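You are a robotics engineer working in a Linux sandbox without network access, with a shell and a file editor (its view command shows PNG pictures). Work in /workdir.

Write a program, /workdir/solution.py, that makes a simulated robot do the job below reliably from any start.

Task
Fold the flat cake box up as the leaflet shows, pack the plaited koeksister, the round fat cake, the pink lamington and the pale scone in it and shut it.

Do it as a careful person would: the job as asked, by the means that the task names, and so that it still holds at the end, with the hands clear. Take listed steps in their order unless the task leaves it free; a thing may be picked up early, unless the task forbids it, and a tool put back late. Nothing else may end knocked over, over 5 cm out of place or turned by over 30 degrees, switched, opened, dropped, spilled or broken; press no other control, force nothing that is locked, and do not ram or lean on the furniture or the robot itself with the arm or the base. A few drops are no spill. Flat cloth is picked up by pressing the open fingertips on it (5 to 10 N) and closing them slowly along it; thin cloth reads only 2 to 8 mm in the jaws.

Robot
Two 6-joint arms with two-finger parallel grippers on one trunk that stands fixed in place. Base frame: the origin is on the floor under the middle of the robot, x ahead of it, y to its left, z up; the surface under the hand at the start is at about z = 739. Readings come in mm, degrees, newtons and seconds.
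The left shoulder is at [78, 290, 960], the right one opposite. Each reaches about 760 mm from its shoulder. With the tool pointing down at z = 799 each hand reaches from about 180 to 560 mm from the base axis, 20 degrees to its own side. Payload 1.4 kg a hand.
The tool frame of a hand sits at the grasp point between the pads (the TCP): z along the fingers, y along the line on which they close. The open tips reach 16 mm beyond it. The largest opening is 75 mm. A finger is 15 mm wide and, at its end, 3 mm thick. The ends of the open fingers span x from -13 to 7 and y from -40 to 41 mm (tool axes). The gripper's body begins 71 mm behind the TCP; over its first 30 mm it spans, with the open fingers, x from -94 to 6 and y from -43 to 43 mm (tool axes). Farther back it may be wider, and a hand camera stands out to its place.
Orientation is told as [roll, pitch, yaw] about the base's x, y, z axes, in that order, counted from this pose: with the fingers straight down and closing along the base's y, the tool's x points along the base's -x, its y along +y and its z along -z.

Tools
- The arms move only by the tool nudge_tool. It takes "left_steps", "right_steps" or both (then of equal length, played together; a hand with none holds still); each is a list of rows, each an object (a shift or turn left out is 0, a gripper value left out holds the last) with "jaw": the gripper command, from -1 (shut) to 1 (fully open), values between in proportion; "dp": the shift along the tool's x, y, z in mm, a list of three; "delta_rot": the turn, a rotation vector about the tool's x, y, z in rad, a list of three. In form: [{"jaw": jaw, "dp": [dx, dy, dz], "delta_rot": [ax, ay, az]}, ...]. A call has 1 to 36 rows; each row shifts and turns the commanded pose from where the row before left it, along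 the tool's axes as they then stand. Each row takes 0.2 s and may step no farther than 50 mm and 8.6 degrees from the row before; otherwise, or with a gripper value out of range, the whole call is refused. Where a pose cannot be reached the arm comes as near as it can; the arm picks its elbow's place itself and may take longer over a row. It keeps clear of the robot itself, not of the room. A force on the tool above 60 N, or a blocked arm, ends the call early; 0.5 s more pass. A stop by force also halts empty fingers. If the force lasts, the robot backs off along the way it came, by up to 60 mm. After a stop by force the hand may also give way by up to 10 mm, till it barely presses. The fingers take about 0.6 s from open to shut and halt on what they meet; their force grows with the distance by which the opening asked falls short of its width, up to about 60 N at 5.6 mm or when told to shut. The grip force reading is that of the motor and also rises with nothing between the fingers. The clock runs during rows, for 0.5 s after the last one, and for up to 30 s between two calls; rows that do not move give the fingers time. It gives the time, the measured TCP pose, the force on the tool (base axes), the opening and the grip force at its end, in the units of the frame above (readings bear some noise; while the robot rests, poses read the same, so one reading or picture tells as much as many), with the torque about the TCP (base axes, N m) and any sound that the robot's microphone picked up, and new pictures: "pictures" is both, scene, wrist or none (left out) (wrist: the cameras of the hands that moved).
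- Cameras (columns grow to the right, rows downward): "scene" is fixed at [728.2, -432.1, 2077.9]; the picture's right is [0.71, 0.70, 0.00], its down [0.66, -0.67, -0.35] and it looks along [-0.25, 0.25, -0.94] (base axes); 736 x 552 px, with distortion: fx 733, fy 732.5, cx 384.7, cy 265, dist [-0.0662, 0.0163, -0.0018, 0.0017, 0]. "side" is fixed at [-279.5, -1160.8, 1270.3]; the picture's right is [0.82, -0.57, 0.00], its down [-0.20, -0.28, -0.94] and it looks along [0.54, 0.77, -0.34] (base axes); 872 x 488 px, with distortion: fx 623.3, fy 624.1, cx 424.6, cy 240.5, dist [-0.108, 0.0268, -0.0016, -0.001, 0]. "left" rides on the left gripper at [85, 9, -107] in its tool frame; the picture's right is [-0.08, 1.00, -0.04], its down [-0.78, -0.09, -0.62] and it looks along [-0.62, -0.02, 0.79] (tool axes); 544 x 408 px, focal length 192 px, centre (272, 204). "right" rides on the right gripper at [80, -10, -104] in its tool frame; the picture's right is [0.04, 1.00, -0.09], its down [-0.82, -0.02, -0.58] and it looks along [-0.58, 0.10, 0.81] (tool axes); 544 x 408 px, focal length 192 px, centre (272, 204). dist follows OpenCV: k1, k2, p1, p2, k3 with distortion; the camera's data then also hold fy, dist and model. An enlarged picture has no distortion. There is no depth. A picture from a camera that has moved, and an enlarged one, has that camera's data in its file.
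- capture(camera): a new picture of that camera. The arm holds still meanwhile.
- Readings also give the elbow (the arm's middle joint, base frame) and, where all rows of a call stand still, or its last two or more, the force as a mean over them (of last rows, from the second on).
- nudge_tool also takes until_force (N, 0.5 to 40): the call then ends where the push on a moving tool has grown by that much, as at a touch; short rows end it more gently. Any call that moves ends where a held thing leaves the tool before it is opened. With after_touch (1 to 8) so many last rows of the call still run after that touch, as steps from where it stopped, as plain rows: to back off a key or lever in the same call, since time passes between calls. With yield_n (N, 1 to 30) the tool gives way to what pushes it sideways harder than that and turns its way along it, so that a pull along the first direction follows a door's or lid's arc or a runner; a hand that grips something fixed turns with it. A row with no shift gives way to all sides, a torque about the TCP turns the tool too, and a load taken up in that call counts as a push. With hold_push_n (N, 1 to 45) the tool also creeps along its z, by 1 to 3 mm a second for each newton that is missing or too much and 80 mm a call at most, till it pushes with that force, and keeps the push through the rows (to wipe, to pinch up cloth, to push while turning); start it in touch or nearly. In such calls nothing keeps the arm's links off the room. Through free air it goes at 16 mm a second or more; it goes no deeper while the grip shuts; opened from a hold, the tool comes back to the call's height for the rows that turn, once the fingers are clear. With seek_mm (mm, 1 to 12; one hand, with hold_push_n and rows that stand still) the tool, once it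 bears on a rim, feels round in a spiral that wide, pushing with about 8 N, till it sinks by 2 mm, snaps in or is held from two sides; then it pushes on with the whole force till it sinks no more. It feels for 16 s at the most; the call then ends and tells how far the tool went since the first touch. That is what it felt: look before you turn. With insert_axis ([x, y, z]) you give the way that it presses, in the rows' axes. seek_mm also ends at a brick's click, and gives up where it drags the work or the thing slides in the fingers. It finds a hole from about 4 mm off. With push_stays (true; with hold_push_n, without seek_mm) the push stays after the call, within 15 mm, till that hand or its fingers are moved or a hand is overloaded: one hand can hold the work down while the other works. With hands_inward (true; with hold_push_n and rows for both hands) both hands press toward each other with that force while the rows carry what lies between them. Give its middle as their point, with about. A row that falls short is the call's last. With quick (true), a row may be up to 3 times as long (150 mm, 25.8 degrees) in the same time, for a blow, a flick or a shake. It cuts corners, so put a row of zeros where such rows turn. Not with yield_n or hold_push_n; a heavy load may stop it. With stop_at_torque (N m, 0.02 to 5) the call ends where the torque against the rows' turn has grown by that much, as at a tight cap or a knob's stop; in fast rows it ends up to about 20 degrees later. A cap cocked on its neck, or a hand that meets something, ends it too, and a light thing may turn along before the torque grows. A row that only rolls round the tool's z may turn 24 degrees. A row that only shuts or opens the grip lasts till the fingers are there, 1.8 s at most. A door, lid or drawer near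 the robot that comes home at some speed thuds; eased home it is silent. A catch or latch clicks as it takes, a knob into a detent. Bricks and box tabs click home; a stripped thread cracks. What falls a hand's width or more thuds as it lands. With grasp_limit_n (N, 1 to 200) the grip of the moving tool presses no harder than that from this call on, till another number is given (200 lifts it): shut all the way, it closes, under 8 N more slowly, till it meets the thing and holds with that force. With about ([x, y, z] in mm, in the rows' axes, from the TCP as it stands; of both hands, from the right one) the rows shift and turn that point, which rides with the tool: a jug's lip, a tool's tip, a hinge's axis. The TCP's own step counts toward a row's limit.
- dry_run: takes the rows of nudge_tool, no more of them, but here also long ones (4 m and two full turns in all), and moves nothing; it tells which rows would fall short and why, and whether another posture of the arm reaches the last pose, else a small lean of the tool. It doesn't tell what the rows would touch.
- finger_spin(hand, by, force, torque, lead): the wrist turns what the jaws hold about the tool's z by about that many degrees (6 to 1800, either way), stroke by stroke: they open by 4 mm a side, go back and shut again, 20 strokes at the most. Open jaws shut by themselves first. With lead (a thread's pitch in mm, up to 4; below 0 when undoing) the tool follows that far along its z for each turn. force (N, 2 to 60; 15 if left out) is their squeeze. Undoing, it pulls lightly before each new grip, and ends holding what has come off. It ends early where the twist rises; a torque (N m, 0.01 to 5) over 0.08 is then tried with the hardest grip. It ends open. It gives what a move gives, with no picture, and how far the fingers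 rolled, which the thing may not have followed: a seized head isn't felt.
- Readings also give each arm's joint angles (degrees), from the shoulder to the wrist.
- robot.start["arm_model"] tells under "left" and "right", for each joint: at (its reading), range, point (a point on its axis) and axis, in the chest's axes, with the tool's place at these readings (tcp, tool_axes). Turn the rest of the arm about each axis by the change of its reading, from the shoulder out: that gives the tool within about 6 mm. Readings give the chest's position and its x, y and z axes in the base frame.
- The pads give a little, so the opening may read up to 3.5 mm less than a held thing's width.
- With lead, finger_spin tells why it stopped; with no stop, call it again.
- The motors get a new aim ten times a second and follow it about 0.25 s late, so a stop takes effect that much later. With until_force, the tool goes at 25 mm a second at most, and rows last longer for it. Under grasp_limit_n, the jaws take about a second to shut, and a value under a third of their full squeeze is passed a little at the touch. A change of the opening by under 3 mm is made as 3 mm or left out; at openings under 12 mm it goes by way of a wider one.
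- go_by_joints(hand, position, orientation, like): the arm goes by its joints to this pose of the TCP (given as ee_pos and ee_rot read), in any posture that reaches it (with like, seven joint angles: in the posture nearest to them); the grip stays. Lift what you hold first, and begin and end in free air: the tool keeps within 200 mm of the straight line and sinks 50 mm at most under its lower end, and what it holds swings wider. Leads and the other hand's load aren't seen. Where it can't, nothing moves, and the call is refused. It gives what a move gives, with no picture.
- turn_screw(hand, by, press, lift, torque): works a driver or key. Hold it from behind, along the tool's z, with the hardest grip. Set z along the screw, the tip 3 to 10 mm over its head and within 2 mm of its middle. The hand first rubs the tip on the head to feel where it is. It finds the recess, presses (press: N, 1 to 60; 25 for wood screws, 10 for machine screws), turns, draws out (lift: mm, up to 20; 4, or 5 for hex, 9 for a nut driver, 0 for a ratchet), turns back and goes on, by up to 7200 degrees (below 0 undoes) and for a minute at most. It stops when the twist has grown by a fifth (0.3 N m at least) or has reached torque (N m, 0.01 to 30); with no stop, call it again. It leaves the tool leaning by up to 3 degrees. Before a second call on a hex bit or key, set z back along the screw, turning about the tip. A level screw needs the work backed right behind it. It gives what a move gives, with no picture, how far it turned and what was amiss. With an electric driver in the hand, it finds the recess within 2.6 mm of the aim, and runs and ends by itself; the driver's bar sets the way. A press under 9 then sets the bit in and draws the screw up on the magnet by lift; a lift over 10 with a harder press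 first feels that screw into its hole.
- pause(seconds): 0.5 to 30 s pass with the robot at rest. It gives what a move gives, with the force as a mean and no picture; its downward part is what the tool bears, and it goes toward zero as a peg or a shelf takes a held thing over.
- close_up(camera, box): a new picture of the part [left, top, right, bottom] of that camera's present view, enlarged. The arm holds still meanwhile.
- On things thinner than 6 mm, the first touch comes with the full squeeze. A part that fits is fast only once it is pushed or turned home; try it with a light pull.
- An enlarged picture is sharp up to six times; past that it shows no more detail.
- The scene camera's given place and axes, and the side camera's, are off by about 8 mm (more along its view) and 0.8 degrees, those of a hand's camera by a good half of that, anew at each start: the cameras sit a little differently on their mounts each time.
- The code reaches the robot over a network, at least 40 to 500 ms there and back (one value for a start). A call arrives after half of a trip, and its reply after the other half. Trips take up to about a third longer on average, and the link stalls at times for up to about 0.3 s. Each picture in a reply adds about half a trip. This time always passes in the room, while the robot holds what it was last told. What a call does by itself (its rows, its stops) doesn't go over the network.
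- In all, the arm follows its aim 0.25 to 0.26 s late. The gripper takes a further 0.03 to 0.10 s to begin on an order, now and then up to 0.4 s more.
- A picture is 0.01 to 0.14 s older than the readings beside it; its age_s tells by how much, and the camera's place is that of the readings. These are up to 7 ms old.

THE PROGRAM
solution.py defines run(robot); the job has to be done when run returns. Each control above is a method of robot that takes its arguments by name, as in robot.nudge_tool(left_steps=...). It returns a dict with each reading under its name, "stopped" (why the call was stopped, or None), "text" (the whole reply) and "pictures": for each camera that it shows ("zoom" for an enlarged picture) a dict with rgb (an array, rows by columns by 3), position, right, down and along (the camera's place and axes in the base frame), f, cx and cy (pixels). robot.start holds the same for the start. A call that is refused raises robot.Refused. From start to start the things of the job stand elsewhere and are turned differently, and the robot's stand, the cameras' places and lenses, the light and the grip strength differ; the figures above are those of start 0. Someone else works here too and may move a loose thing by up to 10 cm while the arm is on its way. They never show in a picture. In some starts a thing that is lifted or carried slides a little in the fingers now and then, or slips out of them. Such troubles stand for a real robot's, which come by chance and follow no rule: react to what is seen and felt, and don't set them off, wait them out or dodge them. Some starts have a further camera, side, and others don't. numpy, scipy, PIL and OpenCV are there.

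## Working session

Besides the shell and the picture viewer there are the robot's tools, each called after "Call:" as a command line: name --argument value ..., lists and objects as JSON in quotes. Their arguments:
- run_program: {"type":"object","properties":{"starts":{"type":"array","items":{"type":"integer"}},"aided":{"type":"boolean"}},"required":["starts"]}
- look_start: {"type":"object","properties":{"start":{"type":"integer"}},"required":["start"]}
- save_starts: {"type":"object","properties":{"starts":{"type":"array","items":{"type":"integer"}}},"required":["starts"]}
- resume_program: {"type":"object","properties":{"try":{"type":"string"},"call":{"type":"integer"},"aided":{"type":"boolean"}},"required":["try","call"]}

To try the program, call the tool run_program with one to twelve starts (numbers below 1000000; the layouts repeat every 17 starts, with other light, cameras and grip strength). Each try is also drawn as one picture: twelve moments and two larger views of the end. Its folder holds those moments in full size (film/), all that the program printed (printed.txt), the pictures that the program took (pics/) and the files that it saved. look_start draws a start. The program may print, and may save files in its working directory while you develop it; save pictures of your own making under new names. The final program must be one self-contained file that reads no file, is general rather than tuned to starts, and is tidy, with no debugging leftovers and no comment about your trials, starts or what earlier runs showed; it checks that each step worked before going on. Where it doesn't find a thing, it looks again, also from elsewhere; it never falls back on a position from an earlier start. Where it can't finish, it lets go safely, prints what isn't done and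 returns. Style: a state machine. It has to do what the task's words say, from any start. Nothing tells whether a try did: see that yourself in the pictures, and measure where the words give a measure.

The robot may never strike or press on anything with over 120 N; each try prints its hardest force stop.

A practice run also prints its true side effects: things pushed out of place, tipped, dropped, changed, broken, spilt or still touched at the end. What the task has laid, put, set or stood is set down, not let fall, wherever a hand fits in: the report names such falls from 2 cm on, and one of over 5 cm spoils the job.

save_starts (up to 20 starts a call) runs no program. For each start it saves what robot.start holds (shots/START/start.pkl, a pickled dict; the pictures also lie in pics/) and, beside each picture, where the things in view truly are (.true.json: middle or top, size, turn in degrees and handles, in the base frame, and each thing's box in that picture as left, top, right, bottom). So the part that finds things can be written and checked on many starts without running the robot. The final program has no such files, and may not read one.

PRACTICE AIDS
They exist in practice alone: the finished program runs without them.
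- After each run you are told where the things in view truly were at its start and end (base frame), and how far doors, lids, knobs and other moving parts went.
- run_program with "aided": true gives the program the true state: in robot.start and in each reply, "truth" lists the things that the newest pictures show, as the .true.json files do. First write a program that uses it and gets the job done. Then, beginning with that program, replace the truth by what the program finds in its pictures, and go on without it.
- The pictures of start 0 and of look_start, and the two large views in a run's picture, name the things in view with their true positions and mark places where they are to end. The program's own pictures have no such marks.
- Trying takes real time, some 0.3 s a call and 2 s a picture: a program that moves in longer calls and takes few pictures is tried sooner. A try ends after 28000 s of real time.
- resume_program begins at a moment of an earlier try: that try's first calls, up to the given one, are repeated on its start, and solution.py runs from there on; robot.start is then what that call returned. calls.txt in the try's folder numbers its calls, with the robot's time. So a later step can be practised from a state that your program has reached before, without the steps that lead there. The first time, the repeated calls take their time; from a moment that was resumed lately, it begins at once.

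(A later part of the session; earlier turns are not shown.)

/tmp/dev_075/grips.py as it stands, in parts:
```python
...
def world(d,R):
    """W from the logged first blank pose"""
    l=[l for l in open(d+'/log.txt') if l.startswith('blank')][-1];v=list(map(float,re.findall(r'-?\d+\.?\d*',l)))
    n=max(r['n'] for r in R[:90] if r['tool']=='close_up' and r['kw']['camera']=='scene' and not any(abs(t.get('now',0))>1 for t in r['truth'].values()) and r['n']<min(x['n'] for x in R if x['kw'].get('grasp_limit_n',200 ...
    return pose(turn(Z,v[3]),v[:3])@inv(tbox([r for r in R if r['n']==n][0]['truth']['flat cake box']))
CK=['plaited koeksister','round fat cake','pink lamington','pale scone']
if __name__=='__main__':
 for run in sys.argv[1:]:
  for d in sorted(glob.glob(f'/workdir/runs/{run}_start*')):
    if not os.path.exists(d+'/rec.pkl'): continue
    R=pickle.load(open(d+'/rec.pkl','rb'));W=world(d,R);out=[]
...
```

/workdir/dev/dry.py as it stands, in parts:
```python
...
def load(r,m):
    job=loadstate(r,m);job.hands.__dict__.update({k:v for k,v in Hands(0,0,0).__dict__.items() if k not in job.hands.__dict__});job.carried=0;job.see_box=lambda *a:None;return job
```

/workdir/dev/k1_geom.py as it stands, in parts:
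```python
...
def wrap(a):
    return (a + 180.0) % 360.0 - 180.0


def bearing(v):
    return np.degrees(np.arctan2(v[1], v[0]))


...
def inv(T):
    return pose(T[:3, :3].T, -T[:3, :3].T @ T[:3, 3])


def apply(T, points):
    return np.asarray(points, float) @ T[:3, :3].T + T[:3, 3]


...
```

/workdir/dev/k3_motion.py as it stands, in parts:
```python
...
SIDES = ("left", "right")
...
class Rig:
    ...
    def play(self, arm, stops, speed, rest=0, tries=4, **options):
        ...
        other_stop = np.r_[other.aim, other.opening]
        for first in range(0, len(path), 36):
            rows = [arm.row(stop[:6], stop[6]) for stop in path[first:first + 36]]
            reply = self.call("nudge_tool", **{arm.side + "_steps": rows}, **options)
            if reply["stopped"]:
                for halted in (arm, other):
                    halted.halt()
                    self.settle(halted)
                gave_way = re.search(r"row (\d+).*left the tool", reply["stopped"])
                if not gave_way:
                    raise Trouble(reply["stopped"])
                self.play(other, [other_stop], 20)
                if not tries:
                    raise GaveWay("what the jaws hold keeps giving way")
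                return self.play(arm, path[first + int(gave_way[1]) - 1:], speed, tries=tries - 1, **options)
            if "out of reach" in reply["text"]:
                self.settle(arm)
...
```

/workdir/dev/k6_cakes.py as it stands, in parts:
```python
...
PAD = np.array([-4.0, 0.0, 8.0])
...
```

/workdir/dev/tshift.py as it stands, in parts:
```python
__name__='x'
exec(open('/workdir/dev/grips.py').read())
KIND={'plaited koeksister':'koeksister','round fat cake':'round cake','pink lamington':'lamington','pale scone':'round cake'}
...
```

Call:
run_program --starts '[4,5,7,9,113,13]' --aided true

```text
start 4: the program ran to its end; ended at 1214 s after 524 calls; force stops 0; side effects: none; picture: runs/084_start4/film.png
truly, at the start (base frame, mm): flat cake box middle [428.0, -132.0, 735.0], turned -179.0 degrees; plaited koeksister middle [394.0, 350.0, 748.0], turned -134.0 degrees; flat cake box inside top [428.0, -134.0, 737.0], turned -179.0 degrees; round fat cake middle [446.0, 316.0, 752.0], turned 173.0 degrees; pink lamington middle [529.0, 281.0, 751.0], turned 37.0 degrees; pale scone middle [607.0, 281.0, 752.0], turned 91.0 degrees; flat cake box right front ear middle [314.0, -28.0, 735.0], turned to -0.0 degrees (shut 90.0, open 0.0); flat cake box right side middle [316.0, -135.0, 735.0], turned to 0.0 degrees (shut 90.0, open 0.0); flat cake box front wall middle [425.0, -25.0, 735.0], turned to -0.0 degrees (shut 90.0, open 0.0); flat cake box wall top middle [425.0, 4.0, 735.0], turned to -0.0 degrees (shut 90.0, open 0.0); flat cake box inner wall middle [424.0, 32.0, 735.0], turned to -0.0 degrees (shut 90.0, open 0.0); flat cake box right back ear middle [319.0, -242.0, 735.0], turned to 0.0 degrees (shut 90.0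, open 0.0); flat cake box back wall middle [431.0, -239.0, 735.0], turned to -0.0 degrees (shut 90.0, open 0.0); flat cake box left front ear middle [537.0, -22.0, 735.0], turned to -0.0 degrees (shut 90.0, open 0.0); flat cake box left side middle [540.0, -129.0, 735.0], turned to 0.0 degrees (shut 90.0, open 0.0); enamel cake tray middle [509.0, 306.0, 740.0], turned -106.0 degrees
truly, at the end (base frame, mm): flat cake box middle [428.0, -132.0, 735.0], turned -179.0 degrees; plaited koeksister middle [397.0, 353.0, 748.0], turned -121.0 degrees; flat cake box inside top [428.0, -134.0, 737.0], turned -179.0 degrees; round fat cake middle [467.0, 290.0, 752.0], turned 176.0 degrees; pink lamington middle [527.0, 275.0, 751.0], turned 35.0 degrees; pale scone middle [619.0, 285.0, 752.0], turned 83.0 degrees; enamel cake tray middle [517.0, 309.0, 740.0], turned -105.0 degrees; flat cake box right back ear middle [319.0, -242.0, 735.0], turned to 0.0 degrees (shut 90.0, open 0.0); flat cake box right side middle [316.0, -135.0, 735.0], turned to 0.0 degrees (shut 90.0, open 0.0); flat cake box inner wall middle [424.0, 32.0, 735.0], turned to -0.0 degrees (shut 90.0, open 0.0); flat cake box wall top middle [425.0, 4.0, 735.0], turned to -0.0 degrees (shut 90.0, open 0.0); flat cake box right lid wing middle [332.0, -347.0, 735.0], turned to 0.0 degrees (shut 90.0, open 0.0); flat cake box back wall middle [431.0, -239.0, 735.0], turned to -0.0 degrees (shut 90.0, open 0.0); flat cake box right front ear middle [314.0, -28.0, 735.0], turned to -0.0 degrees (shut 90.0, open 0.0); flat cake box front wall middle [425.0, -25.0, 735.0], turned to -0.0 degrees (shut 90.0, open 0.0); flat cake box lid middle [434.0, -341.0, 735.0], turned to 0.0 degrees (shut 90.0, open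 0.0)
truly, parts that move: flat cake box right front ear turns from 90 (shut) to 0 (open) degrees: -0 at the start, -0 to -0 on the way, -0 at the end; flat cake box right side turns from 90 (shut) to 0 (open) degrees: 0 at the start, 0 to 0 on the way, 0 at the end; flat cake box front wall turns from 90 (shut) to 0 (open) degrees: -0 at the start, -0 to -0 on the way, -0 at the end; flat cake box wall top turns from 90 (shut) to 0 (open) degrees: -0 at the start, -0 to -0 on the way, -0 at the end; flat cake box inner wall turns from 90 (shut) to 0 (open) degrees: -0 at the start, -0 to -0 on the way, -0 at the end; flat cake box right back ear turns from 90 (shut) to 0 (open) degrees: 0 at the start, 0 to 0 on the way, 0 at the end; flat cake box back wall turns from 90 (shut) to 0 (open) degrees: -0 at the start, -0 to -0 on the way, -0 at the end; flat cake box left front ear turns from 90 (shut) to 0 (open) degrees: -0 at the start, -0 to -0 on the way, -0 at the end

start 5: the program ran to its end; ended at 1227 s after 523 calls; force stops 0; side effects: cake koeksister broken; cake lamington broken; cake scone broken; picture: runs/084_start5/film.png
truly, at the start (base frame, mm): flat cake box middle [360.0, -262.0, 742.0], turned 174.0 degrees; plaited koeksister middle [382.0, 193.0, 755.0], turned -163.0 degrees; flat cake box inside top [360.0, -264.0, 744.0], turned 174.0 degrees; round fat cake middle [399.0, 135.0, 759.0], turned 60.0 degrees; pink lamington middle [387.0, 46.0, 758.0], turned 20.0 degrees; pale scone middle [406.0, -16.0, 758.0], turned 128.0 degrees; flat cake box front wall middle [372.0, -155.0, 742.0], turned to -0.0 degrees (shut 90.0, open 0.0); flat cake box wall top middle [376.0, -127.0, 742.0], turned to -0.0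 degrees (shut 90.0, open 0.0); flat cake box right front ear middle [261.0, -142.0, 742.0], turned to -0.0 degrees (shut 90.0, open 0.0); flat cake box right side middle [249.0, -249.0, 742.0], turned to 0.0 degrees (shut 90.0, open 0.0); flat cake box inner wall middle [379.0, -98.0, 742.0], turned to -0.0 degrees (shut 90.0, open 0.0); flat cake box left front ear middle [484.0, -168.0, 742.0], turned to -0.0 degrees (shut 90.0, open 0.0); flat cake box left side middle [472.0, -274.0, 742.0], turned to 0.0 degrees (shut 90.0, open 0.0); flat cake box back wall middle [348.0, -368.0, 742.0], turned to -0.0 degrees (shut 90.0, open 0.0); flat cake box right back ear middle [237.0, -355.0, 742.0], turned to 0.0 degrees (shut 90.0, open 0.0); flat cake box left back ear middle [460.0, -380.0, 742.0], turned to 0.0 degrees (shut 90.0, open 0.0)
truly, at the end (base frame, mm): flat cake box middle [360.0, -263.0, 743.0], turned 174.0 degrees; plaited koeksister middle [383.0, 194.0, 755.0], turned -164.0 degrees; flat cake box inside top [359.0, -265.0, 744.0], turned 174.0 degrees; round fat cake middle [396.0, 132.0, 759.0], turned 58.0 degrees; pink lamington middle [391.0, 29.0, 758.0], turned 20.0 degrees; pale scone middle [399.0, -18.0, 758.0], turned 122.0 degrees; enamel cake tray middle [407.0, 83.0, 747.0], turned -174.0 degrees; flat cake box inner wall middle [377.0, -100.0, 742.0], turned to 0.0 degrees (shut 90.0, open 0.0); flat cake box wall top middle [374.0, -128.0, 742.0], turned to 0.0 degrees (shut 90.0, open 0.0); flat cake box right side middle [248.0, -251.0, 743.0], turned to -0.0 degrees (shut 90.0, open 0.0); flat cake box front wall middle [371.0, -157.0, 743.0], turned to -0.0 degrees (shut 90.0, open 0.0); flat cake box right front ear middle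 [260.0, -144.0, 743.0], turned to 0.0 degrees (shut 90.0, open 0.0); flat cake box right back ear middle [237.0, -357.0, 743.0], turned to 0.0 degrees (shut 90.0, open 0.0); flat cake box left front ear middle [483.0, -168.0, 743.0], turned to -0.0 degrees (shut 90.0, open 0.0); flat cake box back wall middle [348.0, -370.0, 742.0], turned to -0.0 degrees (shut 90.0, open 0.0); flat cake box right lid wing middle [236.0, -464.0, 742.0], turned to 0.0 degrees (shut 90.0, open 0.0)
truly, parts that move: flat cake box front wall turns from 90 (shut) to 0 (open) degrees: -0 at the start, -0 to -0 on the way, -0 at the end; flat cake box wall top turns from 90 (shut) to 0 (open) degrees: -0 at the start, -0 to -0 on the way, 0 at the end; flat cake box right front ear turns from 90 (shut) to 0 (open) degrees: -0 at the start, -0 to -0 on the way, 0 at the end; flat cake box right side turns from 90 (shut) to 0 (open) degrees: 0 at the start, 0 to 0 on the way, -0 at the end; flat cake box inner wall turns from 90 (shut) to 0 (open) degrees: -0 at the start, -0 to -0 on the way, 0 at the end; flat cake box left front ear turns from 90 (shut) to 0 (open) degrees: -0 at the start, -0 to -0 on the way, -0 at the end; flat cake box left side turns from 90 (shut) to 0 (open) degrees: 0 at the start, 0 to 0 on the way, 0 at the end; flat cake box back wall turns from 90 (shut) to 0 (open) degrees: -0 at the start, -0 to -0 on the way, -0 at the end

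start 7: the program ran to its end; ended at 785 s after 400 calls; force stops 0; side effects: none; picture: runs/084_start7/film.png
truly, at the start (base frame, mm): flat cake box middle [411.0, -175.0, 743.0], turned -171.0 degrees; plaited koeksister middle [565.0, 146.0, 755.0], turned 133.0 degrees; flat cake box inside top [411.0, -177.0, 744.0], turned -171.0 degrees; round fat cake middle [622.0, 191.0, 759.0], turned 60.0 degrees; pink lamington middle [650.0, 273.0, 759.0], turned 62.0 degrees; pale scone middle [704.0, 330.0, 759.0], turned 31.0 degrees; flat cake box right front ear middle [283.0, -87.0, 743.0], turned to -0.0 degrees (shut 90.0, open 0.0); flat cake box front wall middle [394.0, -70.0, 743.0], turned to -0.0 degrees (shut 90.0, open 0.0); flat cake box wall top middle [389.0, -41.0, 743.0], turned to -0.0 degrees (shut 90.0, open 0.0); flat cake box inner wall middle [385.0, -13.0, 743.0], turned to 0.0 degrees (shut 90.0, open 0.0); flat cake box right side middle [300.0, -193.0, 743.0], turned to 0.0 degrees (shut 90.0, open 0.0); flat cake box left front ear middle [504.0, -51.0, 743.0], turned to -0.0 degrees (shut 90.0, open 0.0); flat cake box left side middle [522.0, -157.0, 743.0], turned to 0.0 degrees (shut 90.0, open 0.0); flat cake box right back ear middle [318.0, -299.0, 743.0], turned to 0.0 degrees (shut 90.0, open 0.0); flat cake box back wall middle [428.0, -281.0, 743.0], turned to -0.0 degrees (shut 90.0, open 0.0); flat cake box left back ear middle [539.0, -263.0, 743.0], turned to 0.0 degrees (shut 90.0, open 0.0)
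truly, at the end (base frame, mm): flat cake box middle [411.0, -175.0, 743.0], turned -171.0 degrees; plaited koeksister middle [565.0, 146.0, 755.0], turned 134.0 degrees; flat cake box inside top [411.0, -177.0, 744.0], turned -171.0 degrees; round fat cake middle [622.0, 188.0, 759.0], turned 62.0 degrees; pink lamington middle [660.0, 265.0, 759.0], turned 59.0 degrees; pale scone middle [704.0, 330.0, 759.0], turned 31.0 degrees; enamel cake tray middle [632.0, 240.0, 747.0], turned -40.0 degrees; flat cake box right side middle [300.0, -193.0, 743.0], turned to 0.0 degrees (shut 90.0, open 0.0); flat cake box right back ear middle [318.0, -299.0, 743.0], turned to 0.0 degrees (shut 90.0, open 0.0); flat cake box right front ear middle [283.0, -87.0, 743.0], turned to -0.0 degrees (shut 90.0, open 0.0); flat cake box back wall middle [428.0, -281.0, 743.0], turned to -0.0 degrees (shut 90.0, open 0.0); flat cake box front wall middle [394.0, -70.0, 743.0], turned to -0.0 degrees (shut 90.0, open 0.0); flat cake box wall top middle [389.0, -41.0, 743.0], turned to -0.0 degrees (shut 90.0, open 0.0); flat cake box inner wall middle [385.0, -13.0, 743.0], turned to 0.0 degrees (shut 90.0, open 0.0); flat cake box right lid wing middle [345.0, -402.0, 743.0], turned to 0.0 degrees (shut 90.0, open 0.0); flat cake box left front ear middle [504.0, -51.0, 743.0], turned to -0.0 degrees (shut 90.0, open 0.0)
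truly, parts that move: flat cake box right front ear turns from 90 (shut) to 0 (open) degrees: -0 at the start, -0 to -0 on the way, -0 at the end; flat cake box front wall turns from 90 (shut) to 0 (open) degrees: -0 at the start, -0 to -0 on the way, -0 at the end; flat cake box wall top turns from 90 (shut) to 0 (open) degrees: -0 at the start, -0 to -0 on the way, -0 at the end; flat cake box inner wall turns from 90 (shut) to 0 (open) degrees: 0 at the start, 0 to 0 on the way, 0 at the end; flat cake box right side turns from 90 (shut) to 0 (open) degrees: 0 at the start, 0 to 0 on the way, 0 at the end; flat cake box left front ear turns from 90 (shut) to 0 (open) degrees: -0 at the start, -0 to -0 on the way, -0 at the end; flat cake box left side turns from 90 (shut) to 0 (open) degrees: 0 at the start, 0 to 0 on the way, 0 at the end; flat cake box right back ear turns from 90 (shut) to 0 (open) degrees: 0 at the start, 0 to 0 on the way, 0 at the end

start 9: the program ran to its end; ended at 1034 s after 524 calls; force stops 0; side effects: cake koeksister broken; cake lamington broken; picture: runs/084_start9/film.png
truly, at the start (base frame, mm): flat cake box middle [323.0, -163.0, 738.0], turned 175.0 degrees; plaited koeksister middle [558.0, 93.0, 752.0], turned 124.0 degrees; flat cake box inside top [323.0, -165.0, 740.0], turned 175.0 degrees; round fat cake middle [331.0, 75.0, 754.0], turned -180.0 degrees; pink lamington middle [393.0, 84.0, 755.0], turned 104.0 degrees; pale scone middle [469.0, 88.0, 754.0], turned 149.0 degrees; flat cake box left side middle [434.0, -174.0, 738.0], turned to 0.0 degrees (shut 90.0, open 0.0); flat cake box front wall middle [333.0, -56.0, 738.0], turned to -0.0 degrees (shut 90.0, open 0.0); flat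 cake box back wall middle [313.0, -270.0, 738.0], turned to -0.0 degrees (shut 90.0, open 0.0); flat cake box left front ear middle [444.0, -67.0, 738.0], turned to -0.0 degrees (shut 90.0, open 0.0); flat cake box left back ear middle [424.0, -280.0, 738.0], turned to 0.0 degrees (shut 90.0, open 0.0); flat cake box wall top middle [336.0, -28.0, 738.0], turned to -0.0 degrees (shut 90.0, open 0.0); flat cake box right side middle [211.0, -153.0, 738.0], turned to 0.0 degrees (shut 90.0, open 0.0); flat cake box inner wall middle [338.0, 1.0, 738.0], turned to -0.0 degrees (shut 90.0, open 0.0); flat cake box right front ear middle [221.0, -46.0, 738.0], turned to -0.0 degrees (shut 90.0, open 0.0); flat cake box right back ear middle [201.0, -259.0, 738.0], turned to 0.0 degrees (shut 90.0, open 0.0)
truly, at the end (base frame, mm): flat cake box middle [323.0, -163.0, 738.0], turned 175.0 degrees; plaited koeksister middle [527.0, 88.0, 752.0], turned 124.0 degrees; flat cake box inside top [323.0, -165.0, 740.0], turned 175.0 degrees; round fat cake middle [332.0, 76.0, 754.0], turned -175.0 degrees; pink lamington middle [397.0, 85.0, 755.0], turned 106.0 degrees; pale scone middle [466.0, 87.0, 754.0], turned 146.0 degrees; enamel cake tray middle [448.0, 86.0, 743.0], turned 86.0 degrees; flat cake box inner wall middle [338.0, 1.0, 738.0], turned to -0.0 degrees (shut 90.0, open 0.0); flat cake box wall top middle [336.0, -28.0, 738.0], turned to -0.0 degrees (shut 90.0, open 0.0); flat cake box front wall middle [333.0, -56.0, 738.0], turned to -0.0 degrees (shut 90.0, open 0.0); flat cake box left front ear middle [444.0, -67.0, 738.0], turned to -0.0 degrees (shut 90.0, open 0.0); flat cake box right front ear middle [221.0, -46.0, 738.0], turned to -0.0 degrees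 (shut 90.0, open 0.0); flat cake box left side middle [434.0, -174.0, 738.0], turned to 0.0 degrees (shut 90.0, open 0.0); flat cake box back wall middle [313.0, -270.0, 738.0], turned to -0.0 degrees (shut 90.0, open 0.0); flat cake box lid middle [303.0, -371.0, 738.0], turned to 0.0 degrees (shut 90.0, open 0.0); flat cake box right side middle [211.0, -153.0, 738.0], turned to 0.0 degrees (shut 90.0, open 0.0)
truly, parts that move: flat cake box left side turns from 90 (shut) to 0 (open) degrees: 0 at the start, 0 to 0 on the way, 0 at the end; flat cake box front wall turns from 90 (shut) to 0 (open) degrees: -0 at the start, -0 to -0 on the way, -0 at the end; flat cake box back wall turns from 90 (shut) to 0 (open) degrees: -0 at the start, -0 to -0 on the way, -0 at the end; flat cake box left front ear turns from 90 (shut) to 0 (open) degrees: -0 at the start, -0 to -0 on the way, -0 at the end; flat cake box left back ear turns from 90 (shut) to 0 (open) degrees: 0 at the start, 0 to 0 on the way, 0 at the end; flat cake box wall top turns from 90 (shut) to 0 (open) degrees: -0 at the start, -0 to -0 on the way, -0 at the end; flat cake box right side turns from 90 (shut) to 0 (open) degrees: 0 at the start, 0 to 0 on the way, 0 at the end; flat cake box inner wall turns from 90 (shut) to 0 (open) degrees: -0 at the start, -0 to -0 on the way, -0 at the end

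start 113: the program ran to its end; ended at 1291 s after 524 calls; force stops 0; side effects: none; picture: runs/084_start113/film.png
truly, at the start (base frame, mm): flat cake box middle [319.0, -181.0, 744.0], turned 174.0 degrees; plaited koeksister middle [436.0, 146.0, 757.0], turned -55.0 degrees; flat cake box inside top [319.0, -182.0, 745.0], turned 174.0 degrees; round fat cake middle [459.0, 204.0, 760.0], turned 74.0 degrees; pink lamington middle [543.0, 244.0, 759.0], turned -170.0 degrees; pale scone middle [608.0, 321.0, 760.0], turned -160.0 degrees; flat cake box right front ear middle [218.0, -62.0, 744.0], turned to -0.0 degrees (shut 90.0, open 0.0); flat cake box front wall middle [330.0, -74.0, 744.0], turned to -0.0 degrees (shut 90.0, open 0.0); flat cake box wall top middle [333.0, -45.0, 744.0], turned to -0.0 degrees (shut 90.0, open 0.0); flat cake box inner wall middle [336.0, -17.0, 744.0], turned to -0.0 degrees (shut 90.0, open 0.0); flat cake box right side middle [207.0, -169.0, 744.0], turned to -0.0 degrees (shut 90.0, open 0.0); flat cake box left front ear middle [441.0, -85.0, 744.0], turned to -0.0 degrees (shut 90.0, open 0.0); flat cake box left side middle [431.0, -192.0, 744.0], turned to -0.0 degrees (shut 90.0, open 0.0); flat cake box right back ear middle [197.0, -275.0, 744.0], turned to 0.0 degrees (shut 90.0, open 0.0); flat cake box back wall middle [308.0, -287.0, 744.0], turned to -0.0 degrees (shut 90.0, open 0.0); enamel cake tray middle [509.0, 244.0, 748.0], turned -45.0 degrees
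truly, at the end (base frame, mm): flat cake box middle [319.0, -181.0, 744.0], turned 174.0 degrees; plaited koeksister middle [617.0, 255.0, 757.0], turned 28.0 degrees; flat cake box inside top [319.0, -182.0, 745.0], turned 174.0 degrees; round fat cake middle [561.0, 265.0, 764.0], turned 61.0 degrees; pink lamington middle [647.0, 302.0, 759.0], turned -168.0 degrees; pale scone middle [760.0, 422.0, 760.0], turned -156.0 degrees; flat cake box right side middle [207.0, -169.0, 744.0], turned to -0.0 degrees (shut 90.0, open 0.0); flat cake box back wall middle [308.0, -287.0, 744.0], turned to -0.0 degrees (shut 90.0, open 0.0); flat cake box right back ear middle [197.0, -275.0, 744.0], turned to 0.0 degrees (shut 90.0, open 0.0); flat cake box front wall middle [330.0, -74.0, 744.0], turned to -0.0 degrees (shut 90.0, open 0.0); flat cake box right front ear middle [218.0, -62.0, 744.0], turned to -0.0 degrees (shut 90.0, open 0.0); flat cake box left side middle [431.0, -192.0, 744.0], turned to -0.0 degrees (shut 90.0, open 0.0); flat cake box inner wall middle [336.0, -17.0, 744.0], turned to -0.0 degrees (shut 90.0, open 0.0); flat cake box wall top middle [333.0, -45.0, 744.0], turned to -0.0 degrees (shut 90.0, open 0.0); flat cake box left back ear middle [420.0, -298.0, 744.0], turned to 0.0 degrees (shut 90.0, open 0.0); flat cake box lid middle [298.0, -389.0, 744.0], turned to 0.0 degrees (shut 90.0, open 0.0)
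truly, parts that move: flat cake box right front ear turns from 90 (shut) to 0 (open) degrees: -0 at the start, -0 to -0 on the way, -0 at the end; flat cake box front wall turns from 90 (shut) to 0 (open) degrees: -0 at the start, -0 to -0 on the way, -0 at the end; flat cake box wall top turns from 90 (shut) to 0 (open) degrees: -0 at the start, -0 to -0 on the way, -0 at the end; flat cake box inner wall turns from 90 (shut) to 0 (open) degrees: -0 at the start, -0 to -0 on the way, -0 at the end; flat cake box right side turns from 90 (shut) to 0 (open) degrees: -0 at the start, -0 to -0 on the way, -0 at the end; flat cake box left front ear turns from 90 (shut) to 0 (open) degrees: -0 at the start, -0 to -0 on the way, -0 at the end; flat cake box left side turns from 90 (shut) to 0 (open) degrees: -0 at the start, -0 to -0 on the way, -0 at the end; flat cake box right back ear turns from 90 (shut) to 0 (open) degrees: 0 at the start, 0 to 0 on the way, 0 at the end

start 13: the program ran to its end; ended at 1183 s after 524 calls; force stops 0; side effects: none; picture: runs/084_start13/film.png
truly, at the start (base frame, mm): flat cake box middle [406.0, -145.0, 741.0], turned -158.0 degrees; plaited koeksister middle [541.0, 172.0, 754.0], turned -100.0 degrees; flat cake box inside top [406.0, -147.0, 742.0], turned -158.0 degrees; round fat cake middle [458.0, 209.0, 756.0], turned -178.0 degrees; pink lamington middle [349.0, 282.0, 756.0], turned -51.0 degrees; pale scone middle [408.0, 250.0, 758.0], turned 60.0 degrees; flat cake box right front ear middle [262.0, -88.0, 741.0], turned to -0.0 degrees (shut 90.0, open 0.0); enamel cake tray middle [439.0, 239.0, 745.0], turned 60.0 degrees; flat cake box wall top middle [355.0, -19.0, 741.0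], turned to -0.0 degrees (shut 90.0, open 0.0); flat cake box front wall middle [366.0, -46.0, 741.0], turned to -0.0 degrees (shut 90.0, open 0.0); flat cake box inner wall middle [344.0, 7.0, 741.0], turned to -0.0 degrees (shut 90.0, open 0.0); flat cake box right side middle [302.0, -188.0, 741.0], turned to 0.0 degrees (shut 90.0, open 0.0); flat cake box left front ear middle [469.0, -4.0, 741.0], turned to -0.0 degrees (shut 90.0, open 0.0); flat cake box right back ear middle [342.0, -286.0, 741.0], turned to 0.0 degrees (shut 90.0, open 0.0); flat cake box left side middle [510.0, -103.0, 741.0], turned to 0.0 degrees (shut 90.0, open 0.0); flat cake box back wall middle [446.0, -245.0, 741.0], turned to -0.0 degrees (shut 90.0, open 0.0)
truly, at the end (base frame, mm): flat cake box middle [406.0, -145.0, 741.0], turned -158.0 degrees; plaited koeksister middle [544.0, 191.0, 754.0], turned -111.0 degrees; flat cake box inside top [406.0, -147.0, 742.0], turned -158.0 degrees; round fat cake middle [512.0, 222.0, 756.0], turned 163.0 degrees; pink lamington middle [423.0, 262.0, 756.0], turned -32.0 degrees; pale scone middle [469.0, 248.0, 758.0], turned 73.0 degrees; enamel cake tray middle [543.0, 214.0, 745.0], turned 65.0 degrees; flat cake box right side middle [302.0, -188.0, 741.0], turned to 0.0 degrees (shut 90.0, open 0.0); flat cake box inner wall middle [344.0, 7.0, 741.0], turned to -0.0 degrees (shut 90.0, open 0.0); flat cake box right back ear middle [342.0, -286.0, 741.0], turned to 0.0 degrees (shut 90.0, open 0.0); flat cake box right front ear middle [262.0, -88.0, 741.0], turned to -0.0 degrees (shut 90.0, open 0.0); flat cake box wall top middle [355.0, -19.0, 741.0], turned to -0.0 degrees (shut 90.0, open 0.0); flat cake box left front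 ear middle [469.0, -4.0, 741.0], turned to -0.0 degrees (shut 90.0, open 0.0); flat cake box back wall middle [446.0, -245.0, 741.0], turned to -0.0 degrees (shut 90.0, open 0.0); flat cake box front wall middle [366.0, -46.0, 741.0], turned to -0.0 degrees (shut 90.0, open 0.0); flat cake box right lid wing middle [392.0, -381.0, 741.0], turned to 0.0 degrees (shut 90.0, open 0.0)
truly, parts that move: flat cake box right front ear turns from 90 (shut) to 0 (open) degrees: -0 at the start, -0 to -0 on the way, -0 at the end; flat cake box wall top turns from 90 (shut) to 0 (open) degrees: -0 at the start, -0 to -0 on the way, -0 at the end; flat cake box front wall turns from 90 (shut) to 0 (open) degrees: -0 at the start, -0 to -0 on the way, -0 at the end; flat cake box inner wall turns from 90 (shut) to 0 (open) degrees: -0 at the start, -0 to -0 on the way, -0 at the end; flat cake box right side turns from 90 (shut) to 0 (open) degrees: 0 at the start, 0 to 0 on the way, 0 at the end; flat cake box left front ear turns from 90 (shut) to 0 (open) degrees: -0 at the start, -0 to -0 on the way, -0 at the end; flat cake box right back ear turns from 90 (shut) to 0 (open) degrees: 0 at the start, 0 to 0 on the way, 0 at the end; flat cake box left side turns from 90 (shut) to 0 (open) degrees: 0 at the start, 0 to 0 on the way, 0 at the end
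```

```bash
cd /workdir; cat > /tmp/h.py <<'E'
import pickle,glob,numpy as np,itertools
for d in sorted(glob.glob('/workdir/runs/084_*')):
    O=pickle.load(open(d+'/grips.pkl','rb'))
    for name,T in itertools.groupby(O,key=lambda o:o[0]):
        T=list(T);a=np.array([t[2][-1] for t in T],float);b=np.array([t[3] for t in T],float)
        print(d[23:],'L',T[0][1],name[0].split()[1][:3],*np.int_(name[1][:2]),'w',*np.percentile(b[:,1],(0,5,50,100)).round(),'g',*np.percentile(b[:,2],(5,25,50,75,100)).round(1),'g1max',a[:,2].max(),'moved',(a[:,1]-b[:,1]>1).sum(),'t',*np.percentile(a[:,4],(0,50,100)).round(1),'stops',int(a[:,3].sum()+b[:,3].sum()))
        if T[0][1]==3: print('    ',' '.join((f"{x[1]:.0f}>" if x[1]-y[1]>1 else '')+f"{y[1]:.0f}"+(f"/{max(x[2],y[2]):.0f}" if max(x[2],y[2])>5.5 else '') for x,y in zip(a,b)))
E
python3 /tmp/h.py
```

```text
113 L 1.2 koe 87 31 w 28.0 28.0 30.0 31.0 g 0.6 1.1 1.5 2.2 3.7 g1max 3.1 moved 0 t 2.1 2.3 2.5 stops 0
113 L 1.2 lam 43 37 w 38.0 40.0 41.0 42.0 g 0.7 1.0 1.2 1.4 4.0 g1max 4.0 moved 0 t 2.3 2.6 3.4 stops 0
113 L 1.2 sco 54 54 w 0.0 0.0 0.0 1.0 g 0.0 3.0 14.6 21.6 40.7 g1max 40.1 moved 0 t 5.1 5.3 5.7 stops 0
113 L 1.2 fat 52 52 w 0.0 0.0 0.0 0.0 g 0.0 1.4 10.4 29.5 43.9 g1max 43.3 moved 0 t 5.1 5.4 5.7 stops 0
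13 L 1.2 fat 56 56 w 44.0 48.0 51.0 53.0 g 0.6 1.1 1.5 3.1 10.7 g1max 11.4 moved 9 t 2.1 2.3 3.0 stops 0
13 L 1.2 sco 47 47 w 41.0 42.0 44.0 46.0 g 0.9 1.5 2.0 2.4 5.0 g1max 7.7 moved 2 t 2.5 2.8 2.9 stops 0
13 L 1.2 koe 83 29 w 24.0 26.0 27.0 30.0 g 1.1 1.4 2.0 2.6 6.7 g1max 6.3 moved 1 t 2.3 2.5 2.8 stops 0
13 L 1.2 lam 48 41 w 0.0 0.0 0.0 1.0 g 0.1 1.6 11.8 25.9 45.5 g1max 45.6 moved 0 t 4.9 5.0 5.4 stops 0
4 L 2 sco 49 49 w 42.0 42.0 44.0 46.0 g 1.3 1.6 2.0 3.5 4.2 g1max 11.1 moved 6 t 2.4 2.7 3.2 stops 0
4 L 2 koe 86 30 w 28.0 28.0 31.0 33.0 g 1.3 1.8 2.2 3.0 5.7 g1max 10.0 moved 2 t 2.0 2.2 2.6 stops 0
4 L 2 lam 43 37 w 37.0 38.0 40.0 42.0 g 1.3 1.7 2.1 2.7 5.7 g1max 8.3 moved 1 t 2.2 2.5 2.9 stops 0
4 L 2 fat 55 55 w 0.0 0.0 17.0 23.0 g 0.1 1.4 2.0 2.5 30.0 g1max 29.9 moved 0 t 5.3 5.7 5.8 stops 0
5 L 3 fat 55 55 w 47.0 47.0 49.0 50.0 g 1.9 2.0 2.3 3.1 4.7 g1max 14.4 moved 16 t 2.3 2.5 3.3 stops 0
     50>48/11 51>49/11 51>47 48/6 50 49 49 50 51>49/8 50>48/12 51>49/10 51>50/10 47/6 51>49/10 51>48/14 49/8 50/6 49 49 49 49/6 50 48/7 51>49/11 48/6 49 51>47 50/7 49/6 50>49/9 49/7 49>48/11 48/8 52>49/11 49 50>49/9 50>48/12 49 50 48/8
5 L 3 sco 47 47 w 27.0 28.0 32.0 42.0 g 1.7 3.3 4.2 5.4 7.9 g1max 18.0 moved 20 t 2.7 3.6 4.3 stops 0
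     41/8 41 42 42>40/10 42>40/12 43>39/6 42>41/9 39>36/9 39/9 40>32 32/8 32/8 36>34/11 36>31/6 34 34>33/9 35 33 33/8 33 35>30 30>29/8 30/18 32>31/13 32 33>28 33 31/9 33>31/11 31/10 30>29/8 33>31/11 34>29/6 33>28 30/8 33>29/7 31/8 33>27 30/9 30/9
5 L 3 koe 94 33 w 20.0 21.0 23.0 28.0 g 2.0 2.5 5.0 5.8 23.2 g1max 13.0 moved 6 t 2.3 2.7 3.3 stops 0
     28>25/7 27 28 26/8 26/6 28 28 28 28 28 26 26/7 28 26/6 28 26/6 28 28 27>22/23 24>22/10 24 23>21/8 23>20/12 23 23 21/9 21/9 21/13 23 23 21/9 23 21/9 21/6 21/9 23>21/13 21/7 21/9 21/6 23
5 L 3 lam 45 39 w 28.0 30.0 35.0 42.0 g 2.0 2.5 3.8 4.7 18.5 g1max 15.7 moved 6 t 2.5 3.0 3.5 stops 0
     40 41 42 41 41 38 41 42>38 37>34/18 35 35/6 35/6 35/7 37 36 36>35/10 36 35/7 36/7 36 38>35/16 37 35/8 36 37 35/7 36>35/12 36/6 36/6 37 35/6 35/9 38>28/16 32 32 32 30/7 29/7 32 30/8
7 L 2 koe 89 31 w 26.0 29.0 30.0 31.0 g 2.0 2.5 2.8 3.0 5.2 g1max 5.2 moved 0 t 2.0 2.2 2.7 stops 0
7 L 2 fat 53 53 w 44.0 45.0 47.0 49.0 g 1.7 2.1 2.3 2.6 3.9 g1max 11.7 moved 24 t 2.1 2.4 2.6 stops 0
7 L 2 lam 46 40 w 39.0 39.0 44.0 46.0 g 1.4 2.3 2.8 3.0 4.9 g1max 9.5 moved 3 t 2.2 2.5 3.2 stops 0
9 L 3 sco 53 53 w 44.0 46.0 47.0 48.0 g 2.2 2.6 2.8 3.1 4.7 g1max 15.0 moved 22 t 2.1 2.2 2.8 stops 0
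     48 48>46/10 47 49>46/10 48>47/11 48>47/12 50>46/15 49>47/8 50>47/11 48 48 48>47/10 47 48 48>46/12 47/6 48/8 48>47/9 47 47/6 50>46/14 48>46/12 47/6 48>46/10 49>46/12 50>46/15 47/7 48/8 48>47/8 48 48>44 48>46/9 48 47/6 46/7 49>46/10 48 50>46/14 48>46/13 49>48/7
9 L 3 fat 49 49 w 42.0 42.0 43.0 46.0 g 2.0 2.7 3.3 3.8 4.4 g1max 14.2 moved 16 t 2.2 2.4 2.6 stops 0
     43/6 44/8 44>43/10 44>42/13 44/6 45>43/9 45>44/8 44/6 44/6 43 44/6 45>42 44 44>42/8 46>42 42/6 44>42/11 46>42/14 45>43/9 44>43/9 43>42/10 43/7 42 44/7 43 42/6 42/7 42/6 43 44 45>42/11 44 44>42/13 44 46 45 43 44>42/13 42/7 44>43/9
9 L 3 koe 89 31 w 18.0 19.0 20.0 25.0 g 1.6 2.4 3.0 5.4 6.2 g1max 19.7 moved 4 t 2.2 2.7 3.5 stops 0
     26>21/6 24 21/7 20/10 22 25 20/20 22 22 22 20/7 21 21 21 22 21 20 21>20/10 21>19/12 19/7 21 21 21 20 20 19/9 19/11 20 19/8 20 18/8 20 20 20 20>18/12 19/10 20 20 20 20
9 L 3 lam 46 40 w 33.0 35.0 40.0 45.0 g 1.7 2.3 3.1 4.2 5.5 g1max 11.6 moved 6 t 2.2 2.4 3.2 stops 0
     42 40/7 40 40 42 45 40/6 42 42 40 42 42>39/10 42 44>40 42 42 45 42 44 41 42 39 40 40 40 40 42 41>33/8 36/8 38 38 36/7 38>36/11 38 37>35/12 38 36 38 36>35/11 36
```

```bash
cd /workdir; cat > /tmp/g3.py <<'E'
exec(open('/workdir/dev/grips.py').read().replace("__name__=='__main__'","0"))
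from collections import defaultdict
S=defaultdict(list)
for run in sys.argv[1:]:
  for d in sorted(glob.glob(f'/workdir/runs/{run}_start*')):
    if not os.path.exists(d+'/rec.pkl'): continue
    R=pickle.load(open(d+'/rec.pkl','rb'));W=world(d,R)
    for i,r in enumerate(R):
        if r['kw'].get('grasp_limit_n',9)<=3 and not any(x['kw'].get('grasp_limit_n',9)<=3 for x in R[i+1:i+3]):
            h=min(SIDES,key=lambda h:r['arms'][h]['width']);a=r['arms'][h]
            k,p=min(((k,apply(inv(a['pose'])@W,r['truth'][k]['centre'])-PAD) for k in CK),key=lambda x:np.linalg.norm(x[1]))
            dz=(W@np.r_[r['truth'][k]['centre'],1])[:3]-apply(a['pose'],PAD)
            w=[x['arms'][h]['width'] for x in R[i:i+4]];roll=abs(np.degrees(np.arcsin(a['pose'][2,1])))
            lost=[j for j,x in enumerate(R[i:i+4]) if 'left the tool' in x['text']]
            dy=wrap(4*(r['truth'][k]['yaw']-bearing(a['pose'][:,1])))/4
            S[k].append((round(roll),f"{roll:.0f}:{dz[2]:+.0f}"+(f"[LOST {d[14:17]}:{d[23:]} call{lost} {re.findall('row (.)',R[i+lost[0]]['text'])[:1] if lost else ''} dy{dy:.0f}]" if lost or min(w)<15 else '')))
for k,v in S.items(): print(k,*[s for _,s in sorted(v)])
E
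python3 /tmp/g3.py 074 075 076 082
```

```text
round fat cake 0:+0 0:+0 0:+0 0:+1 0:+1 0:+1 0:+1 0:+1 0:+2 0:+2 0:+2 0:+3 0:+4 0:+5 0:-0 0:-1 0:-1 0:-1 0:-1 0:-5 6:+1 6:+1 6:-1 6:-1 6:-2 6:-2[LOST 082:210 call[1] ['9'] dy24] 6:-3 6:-3 6:-4 12:-1 12:-2 12:-3 12:-3 12:-4[LOST 074:4321 call[1] ['8'] dy14] 12:-6 12:-6 12:-7 12:-7 12:-8 13:-4
pale scone 0:+0 0:+0 0:+0 0:+0 0:+1 0:+1 0:+1 0:+1 0:+1 0:+2 0:+2[LOST 074:7 call[1] ['9'] dy26] 0:+5 0:-0 0:-0 0:-1 0:-1 0:-2 0:-2 0:-3 0:-3 0:-5 1:+1 5:-1 6:+0 6:-1 6:-1 6:-2 6:-3 6:-4 12:-4 12:-5 12:-5 12:-6 12:-6 12:-6[LOST 076:113 call[1] ['9'] dy-12] 12:-7 12:-7[LOST 076:113 call[2] ['9'] dy-4] 12:-8
pink lamington 0:+0 0:+0 0:+0 0:+0 0:+1 0:+1 0:+1 0:+2 0:+2 0:+3 0:+3 0:+3 0:+3 0:+3 0:+3 0:+4 0:+5 0:-0 0:-0 0:-1 0:-1 0:-1 0:-1 0:-2 0:-3 0:-3 0:-3 11:-4 11:-4 11:-4 11:-4 11:-4 11:-4 11:-5[LOST 075:108 call[2] ['2'] dy-3] 11:-6 22:-10 22:-7 22:-8[LOST 082:216 call[1] ['4'] dy-1] 22:-9[LOST 082:222 call[1] ['5'] dy-2]
plaited koeksister 0:+0 0:+1 0:+1 0:-0 0:-1 0:-1 0:-1 0:-1 0:-2 0:-2 0:-2 0:-2 0:-2 0:-2[LOST 074:15 call[1] ['9'] dy-1] 0:-3 0:-3 0:-3 0:-3 0:-3 0:-3 0:-3 0:-4 0:-4 0:-4 0:-4 0:-4 0:-5 0:-5 6:-4 6:-4 6:-4 11:-3 12:-2 12:-3 12:-5 12:-6 13:-10
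```

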